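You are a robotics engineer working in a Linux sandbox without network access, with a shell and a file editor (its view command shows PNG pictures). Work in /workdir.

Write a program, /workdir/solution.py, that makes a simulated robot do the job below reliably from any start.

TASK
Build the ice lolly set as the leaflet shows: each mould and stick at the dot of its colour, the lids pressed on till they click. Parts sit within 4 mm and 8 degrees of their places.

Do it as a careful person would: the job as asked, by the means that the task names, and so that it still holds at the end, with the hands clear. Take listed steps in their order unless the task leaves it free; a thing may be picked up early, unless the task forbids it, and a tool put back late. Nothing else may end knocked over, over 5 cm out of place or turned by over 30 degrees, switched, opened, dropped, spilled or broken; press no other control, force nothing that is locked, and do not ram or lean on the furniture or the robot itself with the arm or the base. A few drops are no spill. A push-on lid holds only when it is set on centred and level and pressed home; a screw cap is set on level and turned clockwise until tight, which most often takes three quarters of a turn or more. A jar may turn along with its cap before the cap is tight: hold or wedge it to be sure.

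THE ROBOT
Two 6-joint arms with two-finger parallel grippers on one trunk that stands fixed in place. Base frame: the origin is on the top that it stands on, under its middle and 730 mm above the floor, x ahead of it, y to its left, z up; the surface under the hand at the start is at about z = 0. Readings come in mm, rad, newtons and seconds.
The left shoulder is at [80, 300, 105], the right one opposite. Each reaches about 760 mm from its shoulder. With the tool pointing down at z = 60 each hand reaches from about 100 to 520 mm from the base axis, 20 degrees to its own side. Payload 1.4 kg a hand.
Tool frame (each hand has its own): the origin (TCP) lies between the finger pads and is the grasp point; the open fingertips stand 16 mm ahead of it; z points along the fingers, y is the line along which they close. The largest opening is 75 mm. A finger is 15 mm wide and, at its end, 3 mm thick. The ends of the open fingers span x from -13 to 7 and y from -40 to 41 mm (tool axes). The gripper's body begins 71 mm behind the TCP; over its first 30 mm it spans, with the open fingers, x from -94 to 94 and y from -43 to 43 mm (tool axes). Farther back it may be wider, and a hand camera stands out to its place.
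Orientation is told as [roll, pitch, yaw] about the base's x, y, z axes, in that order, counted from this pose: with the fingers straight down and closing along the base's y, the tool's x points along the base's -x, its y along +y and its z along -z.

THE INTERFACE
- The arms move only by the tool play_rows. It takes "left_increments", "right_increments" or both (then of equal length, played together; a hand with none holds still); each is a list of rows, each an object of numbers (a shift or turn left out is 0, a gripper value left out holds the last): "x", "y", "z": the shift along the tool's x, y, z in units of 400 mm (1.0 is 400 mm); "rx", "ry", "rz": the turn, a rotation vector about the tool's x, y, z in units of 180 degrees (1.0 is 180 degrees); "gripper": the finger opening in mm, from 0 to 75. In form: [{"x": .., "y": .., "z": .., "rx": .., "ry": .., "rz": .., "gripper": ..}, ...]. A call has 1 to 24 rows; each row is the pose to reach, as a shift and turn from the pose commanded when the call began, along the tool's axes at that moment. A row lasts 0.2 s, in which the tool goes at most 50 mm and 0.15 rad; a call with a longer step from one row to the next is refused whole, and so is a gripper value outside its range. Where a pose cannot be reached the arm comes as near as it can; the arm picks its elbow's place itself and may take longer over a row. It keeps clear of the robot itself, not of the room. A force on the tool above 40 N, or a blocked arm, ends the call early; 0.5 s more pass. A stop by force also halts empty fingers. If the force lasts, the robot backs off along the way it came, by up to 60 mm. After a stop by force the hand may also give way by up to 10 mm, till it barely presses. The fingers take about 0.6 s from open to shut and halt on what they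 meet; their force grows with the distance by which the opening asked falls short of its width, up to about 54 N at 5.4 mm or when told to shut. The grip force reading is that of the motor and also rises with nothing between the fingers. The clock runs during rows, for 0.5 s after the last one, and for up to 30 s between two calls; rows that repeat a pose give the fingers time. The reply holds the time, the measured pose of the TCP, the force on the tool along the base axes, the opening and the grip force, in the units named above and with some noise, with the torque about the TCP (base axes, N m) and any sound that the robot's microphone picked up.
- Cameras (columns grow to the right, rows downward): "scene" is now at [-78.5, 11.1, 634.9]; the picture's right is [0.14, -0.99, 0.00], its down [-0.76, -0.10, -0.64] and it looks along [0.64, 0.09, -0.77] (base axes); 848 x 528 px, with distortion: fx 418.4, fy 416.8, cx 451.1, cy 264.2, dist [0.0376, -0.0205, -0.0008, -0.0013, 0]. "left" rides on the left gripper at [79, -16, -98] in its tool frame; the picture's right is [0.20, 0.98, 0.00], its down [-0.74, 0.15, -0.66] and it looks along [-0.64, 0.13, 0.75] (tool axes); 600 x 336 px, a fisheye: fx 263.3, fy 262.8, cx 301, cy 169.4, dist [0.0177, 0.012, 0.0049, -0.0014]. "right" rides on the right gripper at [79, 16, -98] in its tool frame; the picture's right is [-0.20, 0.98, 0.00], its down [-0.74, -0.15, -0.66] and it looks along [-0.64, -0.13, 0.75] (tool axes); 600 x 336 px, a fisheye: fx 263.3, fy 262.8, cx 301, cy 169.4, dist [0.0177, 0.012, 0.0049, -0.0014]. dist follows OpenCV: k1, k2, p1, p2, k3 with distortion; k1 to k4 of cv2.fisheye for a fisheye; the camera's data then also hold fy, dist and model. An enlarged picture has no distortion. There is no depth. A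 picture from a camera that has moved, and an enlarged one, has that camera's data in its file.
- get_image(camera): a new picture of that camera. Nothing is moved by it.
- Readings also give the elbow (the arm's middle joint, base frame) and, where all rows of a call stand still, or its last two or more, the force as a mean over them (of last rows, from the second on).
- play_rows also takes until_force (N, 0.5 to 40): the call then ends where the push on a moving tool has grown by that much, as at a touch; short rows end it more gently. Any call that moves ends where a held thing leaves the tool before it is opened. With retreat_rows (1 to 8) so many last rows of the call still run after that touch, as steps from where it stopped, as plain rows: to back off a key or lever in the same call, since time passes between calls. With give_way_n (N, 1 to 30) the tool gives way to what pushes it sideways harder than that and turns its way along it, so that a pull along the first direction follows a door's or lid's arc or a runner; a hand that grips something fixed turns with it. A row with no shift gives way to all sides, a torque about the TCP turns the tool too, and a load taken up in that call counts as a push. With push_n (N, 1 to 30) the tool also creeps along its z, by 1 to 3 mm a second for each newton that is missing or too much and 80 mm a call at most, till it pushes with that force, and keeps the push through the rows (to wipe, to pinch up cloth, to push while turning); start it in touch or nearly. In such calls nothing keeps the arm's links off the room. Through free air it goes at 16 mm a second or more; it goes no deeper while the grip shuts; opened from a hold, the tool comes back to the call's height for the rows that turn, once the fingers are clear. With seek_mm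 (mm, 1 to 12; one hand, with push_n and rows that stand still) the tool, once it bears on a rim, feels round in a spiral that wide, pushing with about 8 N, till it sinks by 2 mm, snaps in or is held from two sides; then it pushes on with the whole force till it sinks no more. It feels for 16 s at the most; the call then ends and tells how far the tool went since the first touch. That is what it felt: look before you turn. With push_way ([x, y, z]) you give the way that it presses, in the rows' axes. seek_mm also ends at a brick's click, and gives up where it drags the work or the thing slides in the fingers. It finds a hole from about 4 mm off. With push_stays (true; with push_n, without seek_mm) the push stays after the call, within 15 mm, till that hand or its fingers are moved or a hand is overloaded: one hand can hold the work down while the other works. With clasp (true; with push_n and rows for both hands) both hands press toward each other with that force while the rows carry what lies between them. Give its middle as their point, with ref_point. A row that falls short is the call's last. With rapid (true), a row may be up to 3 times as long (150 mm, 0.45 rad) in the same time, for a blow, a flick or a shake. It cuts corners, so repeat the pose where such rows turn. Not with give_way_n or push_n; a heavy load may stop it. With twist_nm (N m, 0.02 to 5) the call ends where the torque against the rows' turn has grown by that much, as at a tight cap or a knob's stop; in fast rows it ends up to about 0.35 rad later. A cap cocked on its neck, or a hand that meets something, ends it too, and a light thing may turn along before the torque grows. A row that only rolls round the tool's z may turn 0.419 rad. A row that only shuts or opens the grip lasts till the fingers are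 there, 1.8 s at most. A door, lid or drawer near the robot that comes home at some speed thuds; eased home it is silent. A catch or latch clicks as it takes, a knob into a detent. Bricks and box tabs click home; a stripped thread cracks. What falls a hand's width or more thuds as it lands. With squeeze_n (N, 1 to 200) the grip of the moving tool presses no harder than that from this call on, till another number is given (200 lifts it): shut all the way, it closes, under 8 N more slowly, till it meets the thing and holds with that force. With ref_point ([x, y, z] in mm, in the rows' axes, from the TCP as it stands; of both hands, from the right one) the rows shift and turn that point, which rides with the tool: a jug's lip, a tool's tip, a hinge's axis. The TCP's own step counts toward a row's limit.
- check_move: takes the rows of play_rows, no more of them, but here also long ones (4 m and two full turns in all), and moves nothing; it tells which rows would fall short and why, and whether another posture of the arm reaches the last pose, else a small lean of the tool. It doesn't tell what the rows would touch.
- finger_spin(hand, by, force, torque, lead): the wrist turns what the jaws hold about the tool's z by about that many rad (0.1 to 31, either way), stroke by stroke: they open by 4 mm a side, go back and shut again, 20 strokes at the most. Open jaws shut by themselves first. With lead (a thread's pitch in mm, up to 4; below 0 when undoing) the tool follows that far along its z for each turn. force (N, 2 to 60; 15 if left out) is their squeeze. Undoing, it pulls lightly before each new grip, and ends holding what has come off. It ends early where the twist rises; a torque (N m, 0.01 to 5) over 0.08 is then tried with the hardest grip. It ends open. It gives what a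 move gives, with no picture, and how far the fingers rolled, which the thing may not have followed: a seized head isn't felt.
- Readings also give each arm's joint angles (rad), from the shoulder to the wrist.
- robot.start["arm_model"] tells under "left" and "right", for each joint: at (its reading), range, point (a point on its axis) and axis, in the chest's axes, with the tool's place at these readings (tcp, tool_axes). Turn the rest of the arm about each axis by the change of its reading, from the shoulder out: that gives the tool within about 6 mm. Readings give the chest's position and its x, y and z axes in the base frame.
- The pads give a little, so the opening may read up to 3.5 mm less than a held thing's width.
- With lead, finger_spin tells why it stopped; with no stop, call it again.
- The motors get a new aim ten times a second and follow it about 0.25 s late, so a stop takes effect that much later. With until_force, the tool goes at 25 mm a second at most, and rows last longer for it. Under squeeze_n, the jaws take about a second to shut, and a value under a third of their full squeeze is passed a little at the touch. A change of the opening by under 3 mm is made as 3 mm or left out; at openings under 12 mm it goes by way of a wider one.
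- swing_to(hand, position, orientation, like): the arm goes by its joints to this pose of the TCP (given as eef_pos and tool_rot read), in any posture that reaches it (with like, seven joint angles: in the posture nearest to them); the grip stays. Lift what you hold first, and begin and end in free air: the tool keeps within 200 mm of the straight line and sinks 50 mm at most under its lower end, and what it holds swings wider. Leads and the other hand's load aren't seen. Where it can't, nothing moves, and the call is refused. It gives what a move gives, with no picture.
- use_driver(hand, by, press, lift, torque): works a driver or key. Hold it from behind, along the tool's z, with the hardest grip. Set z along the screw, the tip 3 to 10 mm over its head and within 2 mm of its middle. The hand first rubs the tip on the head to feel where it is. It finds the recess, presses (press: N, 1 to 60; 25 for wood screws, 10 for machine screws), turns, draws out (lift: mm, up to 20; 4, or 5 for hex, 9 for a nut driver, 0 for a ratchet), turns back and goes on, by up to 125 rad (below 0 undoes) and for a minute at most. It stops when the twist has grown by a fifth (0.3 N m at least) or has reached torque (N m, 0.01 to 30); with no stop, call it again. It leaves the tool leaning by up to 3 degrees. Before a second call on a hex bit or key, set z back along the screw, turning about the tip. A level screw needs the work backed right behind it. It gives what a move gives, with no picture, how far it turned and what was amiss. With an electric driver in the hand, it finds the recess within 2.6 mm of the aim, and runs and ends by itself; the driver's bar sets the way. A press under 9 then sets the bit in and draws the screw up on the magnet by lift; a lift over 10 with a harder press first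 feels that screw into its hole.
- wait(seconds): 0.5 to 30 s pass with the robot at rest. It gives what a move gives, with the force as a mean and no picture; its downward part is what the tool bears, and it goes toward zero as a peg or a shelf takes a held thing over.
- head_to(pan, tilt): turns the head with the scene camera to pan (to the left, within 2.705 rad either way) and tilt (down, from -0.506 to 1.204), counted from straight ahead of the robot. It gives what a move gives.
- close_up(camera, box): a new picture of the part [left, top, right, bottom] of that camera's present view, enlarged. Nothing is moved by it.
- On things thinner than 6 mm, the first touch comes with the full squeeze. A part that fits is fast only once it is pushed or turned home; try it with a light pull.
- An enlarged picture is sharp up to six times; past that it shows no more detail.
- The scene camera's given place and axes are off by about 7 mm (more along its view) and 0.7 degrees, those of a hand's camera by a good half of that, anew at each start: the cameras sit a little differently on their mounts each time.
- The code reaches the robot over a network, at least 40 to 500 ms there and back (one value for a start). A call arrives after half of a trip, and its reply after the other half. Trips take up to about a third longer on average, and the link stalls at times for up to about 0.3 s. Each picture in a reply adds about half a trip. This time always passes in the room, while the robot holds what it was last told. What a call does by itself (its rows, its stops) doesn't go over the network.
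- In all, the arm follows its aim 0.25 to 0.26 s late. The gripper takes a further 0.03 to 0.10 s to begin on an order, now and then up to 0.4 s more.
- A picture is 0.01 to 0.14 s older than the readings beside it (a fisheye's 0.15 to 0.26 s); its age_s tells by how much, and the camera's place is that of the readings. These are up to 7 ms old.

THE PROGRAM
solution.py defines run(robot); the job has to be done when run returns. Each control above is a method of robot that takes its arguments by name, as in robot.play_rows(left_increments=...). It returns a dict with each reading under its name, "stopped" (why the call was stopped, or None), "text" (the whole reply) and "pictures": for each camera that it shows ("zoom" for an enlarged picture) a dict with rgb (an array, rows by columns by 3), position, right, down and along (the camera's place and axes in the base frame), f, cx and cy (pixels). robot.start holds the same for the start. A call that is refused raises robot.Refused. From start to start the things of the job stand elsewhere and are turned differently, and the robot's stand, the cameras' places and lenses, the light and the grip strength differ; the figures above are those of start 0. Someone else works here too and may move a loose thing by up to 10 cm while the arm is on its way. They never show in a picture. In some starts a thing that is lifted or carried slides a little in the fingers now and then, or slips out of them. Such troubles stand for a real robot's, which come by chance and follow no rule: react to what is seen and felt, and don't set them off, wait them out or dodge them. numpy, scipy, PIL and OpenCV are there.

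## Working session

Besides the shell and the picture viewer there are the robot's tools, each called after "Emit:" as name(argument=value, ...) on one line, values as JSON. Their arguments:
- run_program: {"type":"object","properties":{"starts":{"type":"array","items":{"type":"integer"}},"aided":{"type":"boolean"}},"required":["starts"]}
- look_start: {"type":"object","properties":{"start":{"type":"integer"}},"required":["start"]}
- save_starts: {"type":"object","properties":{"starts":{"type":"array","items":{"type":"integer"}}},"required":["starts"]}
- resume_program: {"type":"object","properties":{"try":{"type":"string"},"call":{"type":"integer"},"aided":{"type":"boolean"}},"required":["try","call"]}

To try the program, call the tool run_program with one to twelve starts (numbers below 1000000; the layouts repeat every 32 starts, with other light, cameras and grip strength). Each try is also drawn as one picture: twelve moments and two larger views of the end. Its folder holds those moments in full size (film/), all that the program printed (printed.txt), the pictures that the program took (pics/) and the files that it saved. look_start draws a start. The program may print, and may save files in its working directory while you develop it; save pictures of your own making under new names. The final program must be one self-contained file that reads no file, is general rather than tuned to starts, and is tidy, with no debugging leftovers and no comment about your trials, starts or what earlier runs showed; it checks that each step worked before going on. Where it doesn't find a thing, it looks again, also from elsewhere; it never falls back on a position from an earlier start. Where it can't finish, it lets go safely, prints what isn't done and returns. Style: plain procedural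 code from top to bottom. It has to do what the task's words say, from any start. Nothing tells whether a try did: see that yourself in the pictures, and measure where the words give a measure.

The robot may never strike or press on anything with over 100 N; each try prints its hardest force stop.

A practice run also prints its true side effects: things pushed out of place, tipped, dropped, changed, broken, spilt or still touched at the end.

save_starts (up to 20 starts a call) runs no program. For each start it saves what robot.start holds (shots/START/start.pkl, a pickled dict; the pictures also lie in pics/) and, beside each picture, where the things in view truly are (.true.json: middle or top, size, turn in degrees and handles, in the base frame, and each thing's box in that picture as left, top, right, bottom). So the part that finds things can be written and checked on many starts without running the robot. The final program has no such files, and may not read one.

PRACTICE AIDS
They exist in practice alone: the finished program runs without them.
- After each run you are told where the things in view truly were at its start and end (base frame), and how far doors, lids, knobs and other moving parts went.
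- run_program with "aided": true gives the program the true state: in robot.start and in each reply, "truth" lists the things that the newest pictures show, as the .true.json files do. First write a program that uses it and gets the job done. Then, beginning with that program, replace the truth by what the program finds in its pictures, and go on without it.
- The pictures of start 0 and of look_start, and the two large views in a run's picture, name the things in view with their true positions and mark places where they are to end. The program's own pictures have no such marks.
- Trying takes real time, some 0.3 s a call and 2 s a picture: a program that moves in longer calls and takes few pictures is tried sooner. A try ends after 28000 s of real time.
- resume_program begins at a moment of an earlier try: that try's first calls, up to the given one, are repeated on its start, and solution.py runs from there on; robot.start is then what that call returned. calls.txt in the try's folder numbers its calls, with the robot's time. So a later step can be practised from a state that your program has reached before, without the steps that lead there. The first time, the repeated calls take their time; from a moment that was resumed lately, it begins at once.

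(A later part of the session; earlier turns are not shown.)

```bash
cd /workdir; cat dev/emu.py; cat dev/b.sh; cat dev/debug.py | head -150
```

```text
import pickle,numpy as np,cv2,sys,time,os,json
os.system('cat /workdir/src/p*.py > /workdir/dev/lib.py') if not os.environ.get('NOBUILD') else 0
import lib as S, mont
np.set_printoptions(precision=1,suppress=True,linewidth=170)
class Emu:
    def __init__(s,run):
        s.L=pickle.load(open(run+'/log.pkl','rb')); s.start=s.L[0]['start']; s.wide=s.L[1]['pic']; s.tiles=[l['pic'] for l in s.L[4:]]; s.n=0
    def get_image(s,camera): return dict(pictures={camera:s.wide})
    def close_up(s,camera,box):
        s.n+=1; v=S.Record(lens=s.wide,T=np.eye(4)); r=S.sight_line(v,np.array([box[:2],box[2:]],float)); r=r[:,:2]/r[:,2:]
        f=min(848/(r[1,0]-r[0,0]),527/(r[1,1]-r[0,1])); c=np.array([424,263.5])-f*r.mean(0)
        u,w=np.meshgrid(np.arange(848.),np.arange(527.)); P=np.stack([(u-c[0])/f,(w-c[1])/f,u*0+1],-1)
        uv=S.project(v,P).astype(np.float32); out=ref=cv2.remap(s.wide['rgb'],uv[...,0],uv[...,1],cv2.INTER_CUBIC); best=np.zeros(u.shape)
        for t in s.tiles:
            uv=S.project(S.Record(lens=t),P).astype(np.float32); m=np.minimum(np.minimum(uv[...,0],846-uv[...,0]),np.minimum(uv[...,1],525-uv[...,1]))
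            if (m>best).any():
                im=cv2.remap(t['rgb'],uv[...,0],uv[...,1],cv2.INTER_CUBIC); g=ref[m>0].mean()/im[m>0].mean()
                out=np.where((m>best)[...,None],np.clip(im*g,0,255),out); best=np.maximum(m,best)
        return dict(pictures=dict(zoom=dict({k:s.wide[k] for k in('position','right','down','along')},rgb=out.astype(np.uint8),f=f,cx=c[0],cy=c[1])))
def newjob(e):
    job=S.Record(robot=e,arms={h:S.new_arm(e.start,h) for h in S.SIDE},white={},lenses={},scene_mount=np.eye(4),parts=[],fixtures=[],room=[S.thing('table',T=np.eye(4)),S.thing('trunk',T=np.eye(4))])
    for h,a in job.arms.items(): S.note_tool(a,S.read_tool(e.L[1]['r'],h))
    return job
def overlay(view,things,scale=1,scene=None):
    im=cv2.resize((255*np.clip(view.image/np.percentile(view.image,99.5),0,1)**.75).astype(np.uint8)[...,::-1],None,fx=scale,fy=scale,interpolation=cv2.INTER_CUBIC)
    for t in things:
        if len(t.shape.edges): P=S.edge_points(view,t,[x for x in scene or things if x.kind not in('wall','table','trunk')],3).uv
        else:
            for o in S.outlines(view,t) if t.kind not in('wall','table','trunk') else []: cv2.polylines(im,[np.int32(o*scale)],True,(255,255,0),1)
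            P=S.pixels(view,S.carry(t.T,np.outer(np.arange(-600,600,10),S.Y))) if t.kind=='wall' else []
        for u,v in P: cv2.circle(im,(int(((u+.5)*scale-.5)*16),int(((v+.5)*scale-.5)*16)),10,(0,0,255),-1,cv2.LINE_AA,4)
    return im
def tilt(t): return np.degrees(np.arccos(np.clip(t.T[2,2],-1,1)))
def say(t): return f"{t.colour} {t.kind} {S.middle_of(t)} yaw {np.degrees(S.heading(t.T[:3,1]))-90:.0f} tilt {tilt(t):.0f} m {getattr(t,'match',0):.2f} seen {getattr(t,'seen',0):.0f}"
import glob
def load_look(run,n):
    pre,pics,who=pickle.load(open(glob.glob(f'/workdir/runs/{run}*/dbg/{n:04d}.pkl')[0],'rb'))
    job,hand,points,targets,freedoms,a=pickle.loads(pre)
    for t in job.room+S.everything(job): t.shape=S.SHAPES[t.kind]
    it=iter(pics); job.robot=S.Record(close_up=lambda **k:dict(pictures=next(it)),get_image=lambda **k:dict(pictures=next(it)))
    return job,job.arms[hand],points,targets,freedoms,a
def read_pic(f):
    p=json.load(open(f[:-3]+'json')); p={k:(np.array(v) if isinstance(v,list) else v) for k,v in p.items()}; p['rgb']=cv2.imread(f)[...,::-1].copy(); return p
def load_job(run,n):
    job=pickle.load(open(glob.glob(f'/workdir/runs/{run}*/job_{n}.pkl')[0],'rb'))
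    for t in job.room+S.everything(job): t.shape=S.SHAPES[t.kind]
    return job
def why_not(job,item,hand,skew=S.UPRIGHT,top=12):
    arm=job.arms[hand]; g=S.grips_of(item.kind); tools=item.T@g.tools@skew
    ang=S.link_angles(arm,tools); room=S.joint_room(ang-arm.zero); rows=[]
    ok=np.flatnonzero((room>0.04)&(tools[:,2,2]<=0))
    obs=S.obstacles(job,item)
    for k in ok:
        parts=S.arm_parts(arm,arm.fix@S.link_poses(ang[k],hand),g.widths[k]+S.SPARE)[:5]
        G=np.array([[S.clearance(S.balls_of(p),[o]) for o in obs]+[4*S.clearance(S.balls_of(p),[item])-2] for p in parts])
        i,j=np.unravel_index(G.argmin(),G.shape)
        rows.append((G.min(),f"{parts[i].kind} vs {(obs+[item])[j].colour} {(obs+[item])[j].kind}",g.widths[k],g.tools[k][:3,3],np.round(tools[k][:3,2],2),np.round(ang[k],2),G.min(1)))
    rows.sort(key=lambda r:-r[0])
    print(len(ok),'reachable')
    for r in rows[:top]: print(f'{r[0]:.1f}',*r[1:])
def pic_index(run):
    calls=[int(l.split()[0]) for l in open(f'/workdir/runs/{run}/calls.txt') if l[0].isdigit() and l.split()[3] in('close_up','get_image')]
    pics=sorted((f for f in glob.glob(f'/workdir/runs/{run}/pics/*.png') if '/000_' not in f),key=lambda f:int(f.split('/')[-1].split('_')[0]))
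    assert len(calls)==len(pics),(len(calls),len(pics))
    return dict(zip(calls,pics))
def call_pics(run):
    d=glob.glob(f'/workdir/runs/{run}*')[0]
    calls=[int(l.split()[0]) for l in open(d+'/calls.txt') if l.split()[-1] in('get_image','close_up')]
    fs=sorted([f for f in glob.glob(d+'/pics/*.png') if not os.path.basename(f).startswith('000')],key=lambda f:int(os.path.basename(f).split('_')[0]))
    assert len(fs)==len(calls),(len(fs),len(calls))
    return dict(zip(calls,fs))
#!/bin/bash
cd /workdir; echo "${1:-{\}}" > dev/cfg.json; python3 - <<'P'
import glob,ast
s=''.join(open(f).read() for f in sorted(glob.glob('src/p*.py')))+open('dev/debug.py').read().replace('CFGTEXT',open('dev/cfg.json').read().strip())
ast.parse(s); open('solution.py','w').write(s)
P
cat dev/cfg.json


# ======== development hooks
import pickle as _pk, os as _os, time as _tm, copy as _cp, traceback as _tb, json as _js
np.set_printoptions(precision=1, suppress=True, linewidth=200)
_CFG = _js.loads('''CFGTEXT''')
_LOG = open('log.txt', 'w', buffering=1)
_G = Record(n=0, t=0, job=None, t0=_tm.time(), k=0, pics=[])
_print = print
def _p(*a): _print(f'[{_G.n} {_G.t:.0f}s {_tm.time()-_G.t0:.0f}r]', *a, file=_LOG)
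class _Robot:
    def __init__(s, r): s.r = r; s.start = r.start; s.Refused = r.Refused
    def __getattr__(s, name):
        f = getattr(s.r, name)
        def call(**k):
            out = f(**k); _G.n += 1; _G.t = out.get('t', _G.t); _G.last = out
            if name in ('close_up', 'get_image'): _G.pics = _G.pics[-1:] + [out['pictures']]
            if name == 'play_rows':
                extra = [l for l in out['text'].split('\n') if not l.startswith(('left_', 'right_', 't:', 'chest', 'head'))]
                extra = [l for l in extra if l.strip() and not l.startswith(('stops so far', 'hardest'))]
                if 'heard' in out['text'] and _CFG.get('keys'): _p(list(out))
                extra = [l for l in extra if 'joints allow' not in l]
                if (extra and _CFG.get('text')) or out['stopped'] or any(w in out['text'] for w in ('sound', 'short', 'click', 'thud', 'leant', 'heard')): _p('   TEXT', extra)
            return out
        return call
def _say(t): return f"{t.colour} {t.kind} {middle_of(t)} yaw {np.degrees(heading(t.T[:3,1]))-90:.1f} tilt {np.degrees(np.arccos(np.clip(t.T[2,2],-1,1))):.1f} m {getattr(t,'match',0):.2f}/{getattr(t,'seen',0):.0f}"
def _six(v): return np.r_[v[:3], np.degrees(v[3:])]
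def _overlay(view, things, scene):
    im = (255 * np.clip(view.image / np.percentile(view.image, 99.5), 0, 1) ** .75).astype(np.uint8)[..., ::-1].copy()
    for t in things:
        for u, v in edge_points(view, t, scene, 6).uv: cv2.circle(im, (int(u * 16), int(v * 16)), 13, (255, 0, 255) if t.colour != 'purple' else (0, 255, 0), -1, cv2.LINE_AA, 4)
    return cv2.resize(im, (im.shape[1] * 500 // im.shape[0], 500), interpolation=cv2.INTER_AREA)
def _shot(views, things, scene, tag):
    _os.makedirs('dbg', exist_ok=True)
    cv2.imwrite(f'dbg/{_G.n:04d}_{tag}.jpg', np.hstack([_overlay(v, things, scene) for v in views]), [1, 88])
def _wrap(name):
    def deco(new):
        old = globals()[name]; globals()[name] = lambda *a, **k: new(old, *a, **k)
    return deco
def _slim(v):
    v = _cp.copy(v); v.image = np.float16(v.image); return v
@_wrap('look')
def _(old, job, arm, points, targets, freedoms, *a):
    T0, g0, fix0 = arm.T, arm.grasp, arm.fix
    pre = _pk.dumps((_bare(job), arm.hand, points, targets, freedoms, a)) if _CFG.get('keep') else 0
    views = old(job, arm, points, targets, freedoms, *a)
    who = _tb.extract_stack()[-3].name
    _p('  look', who, 'hand', _six(offset(pose(T0[:3, 3]), arm.T @ inv(T0))), '|', *[_six(f.moved) for f in freedoms[:2]], '|', *[f'{t.kind} {t.match:.2f}/{t.seen:.0f}' for t in targets])
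    _shot(views, targets, everything(job), who)
    _pk.dump((_G.n, who, arm.hand, targets[0].kind, arm.q, arm.trail, fix0, arm.fix, arm.T, arm.grasp), open('looks.pkl', 'ab'))
    if _CFG.get('keep'): _pk.dump((pre, _G.pics[-2:], who), open(f'dbg/{_G.n:04d}.pkl', 'wb'))
    return views
@_wrap('find_stand')
def _(old, job):
    T = job.base.T; r = old(job); _p('  stand', _six(offset(T, job.base.T @ inv(T))), f'{job.base.match:.2f}'); return r
@_wrap('fit_arm')
def _(old, job, arm, s):
    before = _six(offset(job.base.T, s[-1][1] @ inv(arm.T @ arm.mount))); old(job, arm, s)
    _p('  cal', arm.hand, len(s), f'm {job.base.match:.2f} pred', before, 'after', _six(offset(job.base.T, s[-1][1] @ inv(arm.T @ arm.mount))))
@_wrap('calibrate')
def _(old, job, arm):
    if _CFG.get('survey'):
        _save(job, 'job_0.pkl'); v = wide_view(job, 'scene'); _shot([v], job.parts + [job.base], everything(job), 'survey'); raise SystemError('done')
    r = old(job, arm); _p('calibrated', arm.hand, 'zero', np.degrees(arm.zero), 'mount', _six(offset(np.eye(4), inv(arm.told_mount) @ arm.mount)), 'stand', _six(offset(job.base.T, arm.stand))); return r
@_wrap('settle')
def _(old, job, arm, T, *a):
    n = _G.n; left = old(job, arm, T, *a)
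    _p('    settle', a, 'x', _G.n - n, f'z {T[2,3]:.1f} left', left, f'{np.degrees(gap_between(arm.T,T)[1]):.1f}deg F', np.array(_G.last[arm.hand + '_force'])); return left
@_wrap('reach')
def _(old, job, arm, T, *a, **k):
    P = arm.T[:3, 3]; old(job, arm, T, *a, **k)
    if _CFG.get('reach'): _p('      reach', T[:3, 3] - P, 'err', T[:3, 3] - arm.T[:3, 3], f'{np.degrees(gap_between(arm.T,T)[1]):.1f}deg bias', np.round(np.degrees(arm.bias) * 100))
@_wrap('route')
def _(old, job, arm, *a):
    way, gaps = old(job, arm, *a); _p('    route', arm.hand, len(way), f'gaps {gaps[0]:.0f} {gaps.min():.0f} {gaps[-1]:.0f}', way[-1]); return way, gaps
@_wrap('set_fingers')
def _(old, job, arm, *a):
    old(job, arm, *a); _p('    fingers', *a, '->', arm.opening, _G.last[arm.hand + '_grip_force'])
@_wrap('press')
def _(old, job, arm, f):
    z = arm.T[:3, 3].copy(); old(job, arm, f); _p('    press', f, 'moved', arm.T[:3, 3] - z, 'high', arm.held and round(arm.held.T[2, 3] - 81, 1), 'clicks', job.clicks)
@_wrap('survey')
def _(old, job, *a):
    n = len(job.parts); old(job, *a)
    _p('survey', a, 'missing', [(c, missing(job, c)) for c in WANTED if missing(job, c)])
    for t in job.parts[n:]: _p('   ', _say(t))
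@_wrap('choose')
def _(old, job, seats):
    plan = old(job, seats)
    if hasattr(plan, 'shift'): _p('PLAN DRAG', _say(plan.item), plan.arm.hand, plan.cost, plan.shift[:2, 3], (plan.item.T @ plan.touch)[:3, 2] * 100); return plan
    T = plan.item.T @ plan.grip.coming
    _p('PLAN', _say(plan.item), 'x', plan.x, plan.arm.hand, f'cost {plan.cost:.1f} skew {np.degrees(gap_between(plan.grip.tool, plan.grip.coming)[1]):.0f} tilt {np.degrees(np.arccos(-T[2,2])):.0f}', [f'{g.width:.0f} {g.tool[:3, 3]} {g.tool[:3, 2]}' for g in [plan.grip] + ([plan.second] if plan.meeting is not None else [])], 'meet' if plan.meeting is not None else '')
    return plan
@_wrap('place')
def _(old, job, arm, x):
    item = arm.held
    try: old(job, arm, x)
    finally: _p('PLACED' if item.seat is not None else 'FAILED', _say(item), 'off', carry(inv(drawn_pose(job, item.kind, x)), middle_of(item)) - item.shape.middle)
def print(*a): _p('PRINT', *a); _print(*a)
@_wrap('forget')
def _(old, job, item):
    _p('FORGET', _tb.extract_stack()[-3].name, _say(item)); old(job, item)
def _bare(job):
    j = _cp.copy(job); j.robot = None; j.lenses = {c: Record(lens=v.lens, image=np.zeros(v.image.shape[:2] + (0,))) for c, v in job.lenses.items()}
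    return j
def _save(job, name): _pk.dump(_bare(job), open(name, 'wb'))
@_wrap('take_stock')
def _(old, job):
    _G.job = job; _save(job, f'job_{_G.n}.pkl')
    if (empty_seats(job) or [[0]])[0][0] == _CFG.get('until') or _G.k >= _CFG.get('seats', 99): raise SystemError('done')
    _G.k += 1; old(job)
def _load(name):
    job = _pk.load(open(name, 'rb'))
    for t in job.room + everything(job): t.shape = SHAPES[t.kind]; t.__dict__.setdefault('shifts', 0)
    for a in job.arms.values(): a.__dict__.setdefault('astray', False)
    if hasattr(job, 'scene_fix'): job.scene_mount = inv(inv(job.scene_fix) @ job.scene_T) @ job.scene_T
    return job
_run = run
def run(robot):
    robot = _Robot(robot)
    try:
        if _CFG.get('resume'):
            job = _load(_CFG['resume']); job.robot = robot; _G.n = int(_CFG['resume'].split('_')[-1][:-4])
            if _CFG.get('exp'): exec(open(_CFG['exp']).read(), globals()); experiment(job)
            else: build(job); finish(job)
        else: _run(robot)
    except SystemError: pass
    except Exception: print(_tb.format_exc()[-700:])
    finally:
        _p('END', _tb.format_exc()[-1500:])
        if _G.job: print('seated', sum(t.seat is not None for t in _G.job.parts), 'calls', _G.n, f'real {_tm.time()-_G.t0:.0f}')
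```

```bash
cd /workdir; cat src/p4*.py; sed -n 1,200p src/p5*.py
```

```text
# ---------------------------------------------------------------- pictures

# For each colour: the middle and half width of its hues, and its least and greatest saturation.
COLOURS = {"red": (4, 12, 0.58, 2), "orange": (28.5, 8.5, 0.68, 2), "yellow": (47, 9.5, 0.62, 2),
           "green": (97, 30, 0.42, 2), "purple": (275, 27, 0.33, 2), "blue": (215, 14, 0.38, 2),
           "pink": (337, 22, 0.22, 0.7)}
LOLLIES = ["purple", "yellow", "red", "orange", "green"]


def likeness(image, colour, pale=False):
    """For each pixel, from 0 to 1, how much it is of this colour; with pale, also where gloss washes it out."""
    hue, saturation, value = np.moveaxis(cv2.cvtColor(image, cv2.COLOR_RGB2HSV), -1, 0)
    if colour == "grey" or colour == "white" and pale:
        return np.clip((0.38 - saturation) / 0.15, 0, 1) * np.clip(value / 0.15 - 1, 0, 1)
    if colour == "white":
        return np.clip((0.28 - saturation) / 0.18, 0, 1) * np.clip(value - 0.05, 0, 1)
    middle, width, least, most = COLOURS[colour]
    off = np.abs((hue - middle + 180) % 360 - 180)
    rich = saturation / (least + 0.15) if pale else (saturation - least) / 0.1 + 0.5
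    return (np.clip((width - off) / (6 if pale else 3) + 0.5 + 0.3 * pale, 0, 1) * np.clip(rich, 0, 1)
            * np.clip((most - saturation) / 0.1 + 0.5, 0, 1) * np.clip((value - 0.03) / 0.05, 0, 1))


def project(view, points):
    """The pixels of points that are given in the camera's axes."""
    lens, k = view.lens, view.lens.get("dist")
    if lens.get("model") == "fisheye":
        out = np.hypot(points[..., 0], points[..., 1]) + 1e-9
        angle = np.minimum(np.arctan2(out, points[..., 2]), 1.8)
        scale = angle * np.polyval(np.r_[k[::-1], 1], angle ** 2) / out
        x, y = points[..., 0] * scale, points[..., 1] * scale
    else:
        depth = np.maximum(points[..., 2], 1.0)
        x, y = points[..., 0] / depth, points[..., 1] / depth
        if k is not None:
            r2 = np.minimum(x * x + y * y, 2.5)
            scale = 1 + k[0] * r2 + k[1] * r2 ** 2 + k[4] * r2 ** 3
            x, y = (x * scale + 2 * k[2] * x * y + k[3] * (r2 + 2 * x * x),
                    y * scale + 2 * k[3] * x * y + k[2] * (r2 + 2 * y * y))
    return np.stack([lens["f"] * x + lens["cx"], lens.get("fy", lens["f"]) * y + lens["cy"]], -1)


def pixels(view, points):
    return project(view, carry(inv(view.T), points))


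def in_picture(view, uv, border=4):
    rows, columns = view.image.shape[:2]
    return (uv >= border).all(-1) & (uv[..., 0] < columns - border) & (uv[..., 1] < rows - border)


def colours_at(view, uv):
    uv = uv.astype(np.float32)
    return cv2.remap(view.image, uv[..., 0], uv[..., 1], cv2.INTER_LINEAR, borderMode=cv2.BORDER_REPLICATE)


def sight_line(view, uv):
    """The direction in which the camera sees a pixel, or each of many."""
    flat = np.zeros(np.shape(uv))
    for _ in range(8):
        angle = norm(flat, axis=-1, keepdims=True) * (view.lens.get("model") == "fisheye")
        ray = np.concatenate([flat * np.sinc(angle / np.pi), np.cos(angle)], -1)
        flat = flat + (uv - project(view, ray)) / view.lens["f"]
    return unit(ray) @ view.T[:3, :3].T


def at_height(view, uv, z):
    ray = sight_line(view, uv)
    return view.T[:3, 3] + ray * (z - view.T[2, 3]) / np.minimum(ray[..., 2:], -0.05)


def pixels_per_mm(view, point):
    return view.lens["f"] / norm(point - view.T[:3, 3])


def new_view(job, camera, picture):
    """A picture with its colour cast taken out, and where its camera truly was."""
    image = cv2.GaussianBlur(picture["rgb"].astype(np.float32), (0, 0), 0.8)
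    if camera not in job.white:
        darkest = image.min(2)
        job.white[camera] = image[darkest > np.percentile(darkest, 97)].mean(0)
    view = Record(camera=camera, lens={k: v for k, v in picture.items() if k != "rgb"}, image=image / job.white[camera])
    if camera == "scene":
        view.T = job.scene_T = camera_pose(picture) @ job.scene_mount
    else:
        arm = job.arms[camera]
        note_tool(arm, camera_pose(picture) @ inv(arm.told_mount))
        view.T = arm.T @ arm.mount
    view.robot = [part for arm in job.arms.values() for part in parts_now(arm)[:3 if arm.hand == camera else 6]]
    job.lenses.setdefault(camera, view)
    return view


def wide_view(job, camera):
    return new_view(job, camera, job.robot.get_image(camera=camera)["pictures"][camera])


def close_view(job, camera, points, border=6):
    """An enlarged picture of the part of the camera's view that holds these points."""
    whole = job.lenses[camera]
    T = job.scene_T if camera == "scene" else job.arms[camera].T @ job.arms[camera].mount
    uv = project(whole, carry(inv(T), points))
    size = np.array(whole.image.shape[1::-1])
    low, high = np.clip(uv.min(0) - border, 0, size), np.clip(uv.max(0) + border, 0, size)
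    half = np.maximum((high - low) / 2, size / 11 if camera == "scene" else 36)
    middle = np.clip((low + high) / 2, half, size - half)
    box = [int(round(v)) for v in (*(middle - half), *(middle + half))]
    return new_view(job, camera, job.robot.close_up(camera=camera, box=box)["pictures"]["zoom"])


# ---------------------------------------------------------------- fitting shapes to pictures

def behind(view, points, things, slack=0.3):
    """Which points (in the camera's axes) lie behind one of the things."""
    out = np.zeros(len(points), bool)
    far = norm(points, axis=1)
    rays = (points / far[:, None]).astype(np.float32)
    to_camera = inv(view.T)
    for item in things:
        M = to_camera @ item.T
        middle = carry(M, item.shape.middle)
        along = rays @ middle
        near = np.flatnonzero(~out & (middle @ middle - along ** 2 < item.shape.radius ** 2)
                              & (far > along - item.shape.radius))
        if len(near):
            a, b, c = np.moveaxis(carry(M, item.shape.faces), 1, 0)
            planes = np.array([np.cross(a, b), np.cross(b, c), np.cross(c, a)])
            volume = (planes[0] * c).sum(1)
            facing = volume < -1e-6
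            sides = rays[near] @ planes[:, facing].transpose(0, 2, 1).astype(np.float32)
            inside = (sides <= 0).all(0) & (sides.sum(0) * (far[near, None] - slack) < volume[facing])
            out[near] = inside.any(1)
    return out


def edge_points(view, item, scene, spacing):
    """Points along the edges of the item that this view shows, with their normals in the picture.

    At a border (1) the item's colour ends along the normal, or begins (-1).
    """
    M = inv(view.T) @ item.T
    edges = item.shape.edges
    start, end = carry(M, edges[:, 0]), carry(M, edges[:, 1])
    left, right = edges[:, 2] @ M[:3, :3].T, edges[:, 3] @ M[:3, :3].T
    left_seen, right_seen = (left * start).sum(1) < 0, (right * start).sum(1) < 0
    convex = (np.cross(left, right) * (end - start)).sum(1) > -1e-6
    outline = (left_seen != right_seen) & convex
    crease = left_seen & right_seen & ((left * right).sum(1) < 0.8)
    shown = np.where(left_seen[:, None], left, right)
    upper = shown @ view.T[2, :3] > 0.3
    if item.kind == "lid":     # the far edge of a side seen at a glance is easily taken for its near one
        outline &= upper | ((shown * unit(start)).sum(1) < -0.28)
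    length = np.minimum(norm(project(view, end) - project(view, start), axis=1), 1500)
    count = np.where((outline | crease) & (start[:, 2] > 15) & (end[:, 2] > 15), length / spacing + 0.6, 0).astype(int)
    k = np.repeat(np.arange(len(edges)), count)
    share = (np.arange(len(k)) - np.repeat(np.cumsum(count) - count, count) + 0.5) / count[k]
    points = start[k] + (end - start)[k] * share[:, None]
    keep = in_picture(view, project(view, points)) & (carry(inv(M), points)[:, 2] > item.sunk)
    points, k = points[keep], k[keep]
    keep = ~behind(view, points + 0.05 * (left + right)[k], [item] + [s for s in scene if s is not item] + view.robot)
    points, k = points[keep], k[keep]
    uv = project(view, points)
    way = unit(end - start)[k] * np.where(left_seen[k], 1, -1)[:, None]
    along = unit(project(view, points + 0.01 * way) - uv)
    normal = np.stack([-along[:, 1], along[:, 0]], 1)
    slope = np.stack([((project(view, points + 0.01 * axis) - uv) * normal).sum(1) for axis in (X, Y, Z)], 1) / 0.01
    beyond = 20 * (points + 2.5 * slope / (slope ** 2).sum(1, keepdims=True))
    alike = behind(view, beyond, [item] + [s for s in scene if s.colour == item.colour == "blue" and s is not item])
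    outline, lighter = outline[k] & ~alike, np.where(crease[k], (right - left)[k] @ view.T[2, :3], 0)
    border = outline * 1.0
    if item.colour == "white":     # only its upper faces look white
        border = border * upper[k] - np.sign(lighter) * (np.abs(lighter) > 0.7) * convex[k]
    return Record(points=carry(view.T, points), uv=uv, along=along, normal=normal, slope=slope @ view.T[:3, :3].T,
                  outline=outline, lighter=lighter, border=border)


def seek_edges(view, found, colour, reach, rough):
    """For each edge point: how far along its normal the picture shows that edge, and how surely."""
    steps = np.arange(-int(2.5 * reach) - 6, int(2.5 * reach) + 7)
    across = found.uv[:, None] + steps[:, None] * found.normal[:, None]
    line = sum(colours_at(view, across + side * found.along[:, None]) for side in (-1.5, 0, 1.5)) / 3
    white = colour == "white"
    own = likeness(line, colour, pale=not (white and rough))
    inner, outer = (own[:, :-6] + own[:, 1:-5]) / 2, (own[:, 6:] + own[:, 5:-1]) / 2
    ending = (inner - outer) * found.border[:, None]
    if rough:
        change = np.maximum(ending, 0) + 0.3 * (own[:, 2:-4] - own[:, 4:-2]) * found.border[:, None]
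        sure = np.clip(2.5 * ending - 0.3, 0, 1)
    else:
        step = line[:, 4:-2] - line[:, 2:-4]
        change = norm(step, axis=2)
        wrong_way = step.sum(2) * found.lighter[:, None] * (np.abs(found.lighter[:, None]) > 0.25) < 0
        within = np.minimum(inner, outer) * np.where(wrong_way, 0.3 if white else 0.2, 0.7)
        bounding = inner * (1 - 0.45 * outer) if white else np.clip(0.28 + 1.5 * (inner - outer), 0, 1)
        fitting = np.where(found.outline[:, None], bounding, within)
        sure = fitting * np.clip(change / (norm(line[:, 3:-3], axis=2) + 0.15) / 0.07 - 0.25, 0, 1)
    before, here, after = change[:, :-2], change[:, 1:-1], change[:, 2:]
    place = steps[4:-4] + np.clip(0.5 * (before - after) / np.minimum(before - 2 * here + after, -1e-9), -1, 1)
    sure = sure[:, 1:-1] * ((here > before) & (here >= after))
    best = (sure * np.sqrt(np.abs(here)) * np.exp(-0.5 * (place / reach) ** 2)).argmax(1)
    rows = np.arange(len(best))
    return place[rows, best], sure[rows, best]


def freedom(members, frame, doubt):
    """Things and views that may move as one, along the axes of frame, by about doubt."""
    return Record(members=members, frame=frame.copy(), doubt=np.array(doubt, float), moved=np.zeros(6))


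def fit(views, targets, freedoms, scene, reaches=(3, 2, 1.2, 0.7, 0.4, 0.3), rough=()):
    """Moves the freedoms' members till the targets' edges lie on those of the views.

    Each round looks as far as its reach (mm); the rough rounds come first and go by colour alone.
    Each target gets the length of its outline in view (seen), the share of it that was found (match),
    and the length of all its edges found less that of the outline missed (support).
    """
    # Besides, the outlines in each view may all lie a little too far in or out.
    weight = np.concatenate([f.doubt for f in freedoms] + [np.full(len(views), 0.4)]) ** -2
    for number, reach in enumerate(tuple(rough) + tuple(reaches)):
        rows, tally = [(np.zeros((0, len(weight))),) + (np.zeros(0),) * 5], []
        for view in views:
            for item in targets:
                scale = pixels_per_mm(view, middle_of(item))
                spacing = np.clip(scale * item.shape.radius / 16, 3, 9) * (1.5 if number < len(rough) else 1)
                found = edge_points(view, item, scene, spacing)
                if len(found.uv) < 4:
                    continue
                window = np.clip(reach * scale, 1.0, 60)
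                miss, sure = seek_edges(view, found, item.colour, window, number < len(rough))
                slopes = []
                for f in freedoms:
                    sign = any(m is item for m in f.members) - any(m is view for m in f.members)
                    lever = np.cross(found.points - f.frame[:3, 3], found.slope)
                    slopes += [sign * found.slope @ f.frame[:3, :3], sign * lever @ f.frame[:3, :3]]
                slopes += [found.border[:, None] * (other is view) for other in views]
                noise = (0.4 ** 2 + (0.08 * scale) ** 2 + (0.4 * window) ** 2) * 20 / spacing
                rows.append((np.hstack(slopes), miss, sure, *np.outer([noise, window, 0.8 + 0.3 * scale], miss * 0 + 1)))
                tally.append((item, found.outline | (found.border != 0), spacing / scale))
        slopes, miss, sure, noise, window, tolerance = (np.concatenate(column) for column in zip(*rows))
        moved, step = np.concatenate([f.moved for f in freedoms] + [np.zeros(len(views))]), np.zeros(len(weight))
        for _ in range(5):
            trust = sure / noise / (1 + ((miss - slopes @ step) / window) ** 2) ** 2
            knowledge = slopes.T @ (slopes * trust[:, None])
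            step = np.linalg.solve(knowledge + np.diag(weight), slopes.T @ (trust * miss) - weight * moved)
        for k, f in enumerate(freedoms):
            f.moved = f.moved + step[6 * k:6 * k + 6]
            motion = nudge(f.frame, step[6 * k:6 * k + 6])
            f.frame = motion @ f.frame
            for member in f.members:
                member.T = motion @ member.T
    hit, first = (np.abs(miss - slopes @ step) < tolerance) * np.clip(5 * sure - 0.75, 0, 1), 0
    for item in targets:
        item.match = item.seen = item.support = 0.0
    for item, outline, length in tally:
        own, first = hit[first:first + len(outline)], first + len(outline)
        item.match += length * (outline * own).sum()
        item.seen += length * outline.sum()
        item.support += length * (own.sum() - (outline * (1 - own)).sum())
    for item in targets:
        item.match /= max(item.seen, 10)


# ---------------------------------------------------------------- finding things

WANTED = ({"blue": ["deck", "frame", "frame"]} | {colour: ["mould", "stick"] for colour in LOLLIES}
          | {"pink": ["filler"], "white": ["lid"] * 5})


def loose_parts(job):
    return [item for item in job.parts if item.seat is None]


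def forget(job, item):
    job.parts = [other for other in job.parts if other is not item]


def everything(job):
    return job.fixtures + [job.base] + job.parts


def outlines(view, item):
    """The convex pieces of the item's silhouette."""
    lumps = [carry(inv(view.T) @ item.T, lump) for lump in item.shape.lumps]
    return [cv2.convexHull(project(view, lump).astype(np.float32))[:, 0] for lump in lumps if lump[:, 2].min() > 10]


def painted(pieces, size, scale=1.0, corner=0):
    canvas = np.zeros(size, np.uint8)
    for piece in pieces:
        cv2.fillConvexPoly(canvas, np.int32(16 * np.clip((piece + 0.5) * scale - 0.5 - corner, -9999, 9999)), 1, shift=4)
    return canvas


def covered(view, things, size, scale=1.0):
    return painted([piece for item in things for piece in outlines(view, item)], size, scale)


def evidence(view, colour, known, place, grain=1.6):
    """A map with pixels of about grain mm: 1 where the colour shows and no known thing explains it,
    -1 where it does not show, 0 where something may hide it. Also the map's scale."""
    scale = min(1.0, 1 / (grain * pixels_per_mm(view, place)))
    image = cv2.resize(view.image, None, fx=scale, fy=scale, interpolation=cv2.INTER_AREA)
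    own = likeness(image, colour)
    if colour == "white":
        window = np.ones((int(45 * scale * pixels_per_mm(view, place)) | 1,) * 2)
        own = np.clip((own - np.maximum(cv2.morphologyEx(own, cv2.MORPH_OPEN, window), 0.4)) / 0.25, 0, 1)
    hidden = covered(view, [item for item in known if item.colour] + view.robot, own.shape, scale)
    alike = [item for item in known if item.colour == colour] + view.robot * (colour == "white")
    explained = cv2.dilate(covered(view, alike, own.shape, scale), np.ones((3, 3)))
    other = np.max([likeness(image, name) for name in COLOURS if name != colour], 0)
    against = (1 - own) * (1 - np.maximum(0.9 * hidden, 0.6 * other))
    return ((own - against) * (1 - explained)).astype(np.float32), scale


def blobs(view, mask, height, least, most=np.inf):
    """The mask's patches of a fitting area (mm2), the largest first: each as its middle and corners at this height."""
    _, _, stats, middles = cv2.connectedComponentsWithStats(mask.astype(np.uint8))
    found = []
    for (left, top, width, rows, area), middle in zip(stats[1:], middles[1:]):
        if area >= 4:
            points = at_height(view, np.vstack([middle, (left, top) + np.mgrid[:2, :2].reshape(2, 4).T * (width, rows)]), height)
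            found.append((area / pixels_per_mm(view, points[0]) ** 2, points))
    return [points for area, points in sorted(found, key=lambda pair: -pair[0]) if least < area < most]


def dots_in(view):
    """The colours and places of small patches that have white all round them."""
    spots = [(colour, points[0]) for colour in LOLLIES
             for points in blobs(view, likeness(view.image, colour, pale=True) > 0.42, PLATE, 8, 260)]
    return [(colour, place) for colour, place in spots
            if likeness(colours_at(view, pixels(view, circle(PLATE, 19, place))[None]), "white", pale=True).mean() > 0.75]


def row_of_dots(view):
    """The colours and places of five dots in an even row, or None."""
    spots = dots_in(view)
    places = np.array([place for _, place in spots]).reshape(-1, 3)
    rows = []
    for first, last in zip(*np.nonzero(np.abs(norm(places[:, None] - places, axis=2) - 160) < 35)):
        gaps = norm(np.linspace(places[first], places[last], 5)[:, None] - places, axis=2)
        colours = [spots[k][0] for k in gaps.argmin(1)]
        if len(set(colours)) == 5 and gaps.min(1).max() < 5:
            rows.append((gaps.min(1).max(), colours, places[gaps.argmin(1)]))
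    return min(rows, key=lambda row: row[0])[1:] if rows else None


def base_under(places):
    """The pose of the base whose dots, from the first seat to the last, lie at these places."""
    T = pose(places.mean(0), Z * heading(places[-1] - places[0]))
    return T @ pose((-np.mean(SEATS), -DOT_ROW, -PLATE))


def dots_on(base, colours):
    return [thing("dot", colour, base.T @ pose((x, DOT_ROW, PLATE + 0.1))) for colour, x in zip(colours, SEATS)]


def base_by_dots(job, view):
    """The pose of the base by three or more of its dots, or None."""
    spots = [(job.dots.index(colour), place) for colour, place in dots_in(view)]
    trials = []
    for a, first in spots:
        for b, last in spots:
            if b - a >= 2 and abs(norm(last - first) / (SEATS[b] - SEATS[a]) - 1) < 0.25:
                row = first + np.outer(np.arange(5) - a, last - first) / (b - a)
                found = {k for k, place in spots if norm(row[k] - place) < 4}
                distance, angle = gap_between(base_under(row), job.base.T)
                if len(found) >= 3 and distance < 150 and angle < 1:
                    trials.append((len(found) - distance / 100, base_under(row)))
    return max(trials, key=lambda trial: trial[0])[1] if trials else None


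def find_base(job):
    """Finds the base and the order of its dots; as it lies level on the table, it puts the scene camera right."""
    wide = wide_view(job, "scene")
    found = row_of_dots(wide)
    if found is None:
        return False
    view = close_view(job, "scene", carry(base_under(found[1]), square(0, 345, 170, (-20, DOT_ROW))))
    told, trials = view.T, []
    for way, nearer in product((1, -1), (0, -12, 12)):
        base = thing("base", "white", base_under(found[1][::way]))
        marks, view.T = dots_on(base, found[0][::way]), pose(nearer * unit(middle_of(base) - told[:3, 3])) @ told
        fit([view], [base] + marks, [freedom([base] + marks, base.T, spread(20, 0.01, 0.002, 3)),
                                     freedom([view], told, spread(5, 6, 0.5, 0.5))], [], (3, 2, 1.5, 1, 0.7, 0.4, 0.3))
        trials.append((base.support - 8 * abs(nearer), found[0][::way], base, view.T))
    _, job.dots, job.base, job.scene_T = max(trials, key=lambda trial: trial[0])
    job.scene_mount = job.scene_mount @ inv(told) @ job.scene_T
    return job.base.match > 0.4


def find_room(job, view):
    """The walls and the leaflet, from the line along which the table's wood ends."""
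    hue, saturation, _ = np.moveaxis(cv2.cvtColor(view.image, cv2.COLOR_RGB2HSV), -1, 0)
    wood = ((np.abs(hue - 25) < 22) & (saturation > 0.24)).astype(np.uint8)
    wood = cv2.morphologyEx(wood, cv2.MORPH_OPEN, np.ones((9, 5)))
    columns = np.flatnonzero(wood.any(0))
    rows = wood.argmax(0)[columns]
    free = covered(view, view.robot, wood.shape)[rows, columns] == 0
    feet = at_height(view, np.c_[columns, rows - 0.5][free], 0)
    feet = rest = feet[norm(feet, axis=1) < 1100]
    ways = spin(Z, np.arange(-120, 120, 0.25) * DEG)[:, :3, 0]
    while len(rest) > 40:
        votes = np.array([np.bincount((np.clip(rest @ way, 0, 1200) / 3).astype(int), minlength=401) for way in ways])
        votes = (votes[:, 1:] + votes[:, :-1])[:, 100:]
        k, step = np.unravel_index(votes.argmax(), votes.shape)
        if votes.max() < 30:
            break
        beyond = rest @ ways[k] - 3 * (step + 101)
        line, rest = rest[np.abs(beyond) <= 3.01], rest[np.abs(beyond) > 12]
        T = pose(line.mean(0), Z * heading(ways[k]))
        if (carry(inv(T), feet)[:, 0] > 60).sum() < 25:
            job.room.append(thing("wall", T=T))
        else:
            middle = np.percentile(carry(inv(T), line)[:, 1], (3, 97)).mean()
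            leaflet = thing("leaflet", "white", T @ pose(Y * middle, Y * 30 * DEG))
            fit([view], [leaflet], [freedom([leaflet], T, (2, 30, 1, 0.003, 0.1, 0.01))], [], (4, 2), (25, 15, 8))
            if leaflet.match > 0.3:
                job.fixtures.append(leaflet)


def bring_down(view, item, level):
    """Slides the item along the camera's line of sight till it stands at this level."""
    ray = unit(middle_of(item) - view.T[:3, 3])
    item.T = pose(ray * (level - corners_of(item)[:, 2].min()) / min(ray[2], -0.3)) @ item.T


def level_under(job, item):
    """The height of the table, or of the tray, under the item."""
    for tray in job.fixtures:
        off = carry(inv(tray.T), middle_of(item)) - tray.shape.middle
        if tray.kind.endswith("tray") and (np.abs(off) < tray.shape.half)[:2].all():
            return tray.T[2, 3] if tray.kind.startswith(item.kind) else TRAY
    return 0


def lean_of(item):
    """The turn that would bring the item to the nearest of the ways in which it can rest."""
    ups = np.array([(rest @ same)[2, :3] for rest in KINDS[item.kind].rests for same in KINDS[item.kind].same])
    return np.cross(item.T[:3, :3] @ ups[(ups @ item.T[2, :3]).argmax()], Z)


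def levelled(item):
    return nudge(pose(middle_of(item)), np.r_[0, 0, 0, lean_of(item)]) @ item.T


def put_at_rest(job, item):
    """A loose part that very nearly rests in one of its usual ways is taken to do so exactly."""
    if norm(lean_of(item)) < 7 * DEG and abs(corners_of(item)[:, 2].min() - level_under(job, item)) < 5:
        item.T = levelled(item)
        item.T = raised(item.T, level_under(job, item) - corners_of(item)[:, 2].min())


def put_on_its_level(job, view, item):
    """Sets an item that lies low on a tray if the line of sight meets one, else on the table."""
    if corners_of(item)[:, 2].min() < 34:
        bring_down(view, item, TRAY)
        bring_down(view, item, level_under(job, item))
        put_at_rest(job, item)


def in_holder(item):
    return item.kind == "stick" and item.T[2, 2] > 0.95 and item.T[2, 3] < 3 * TRAY
```

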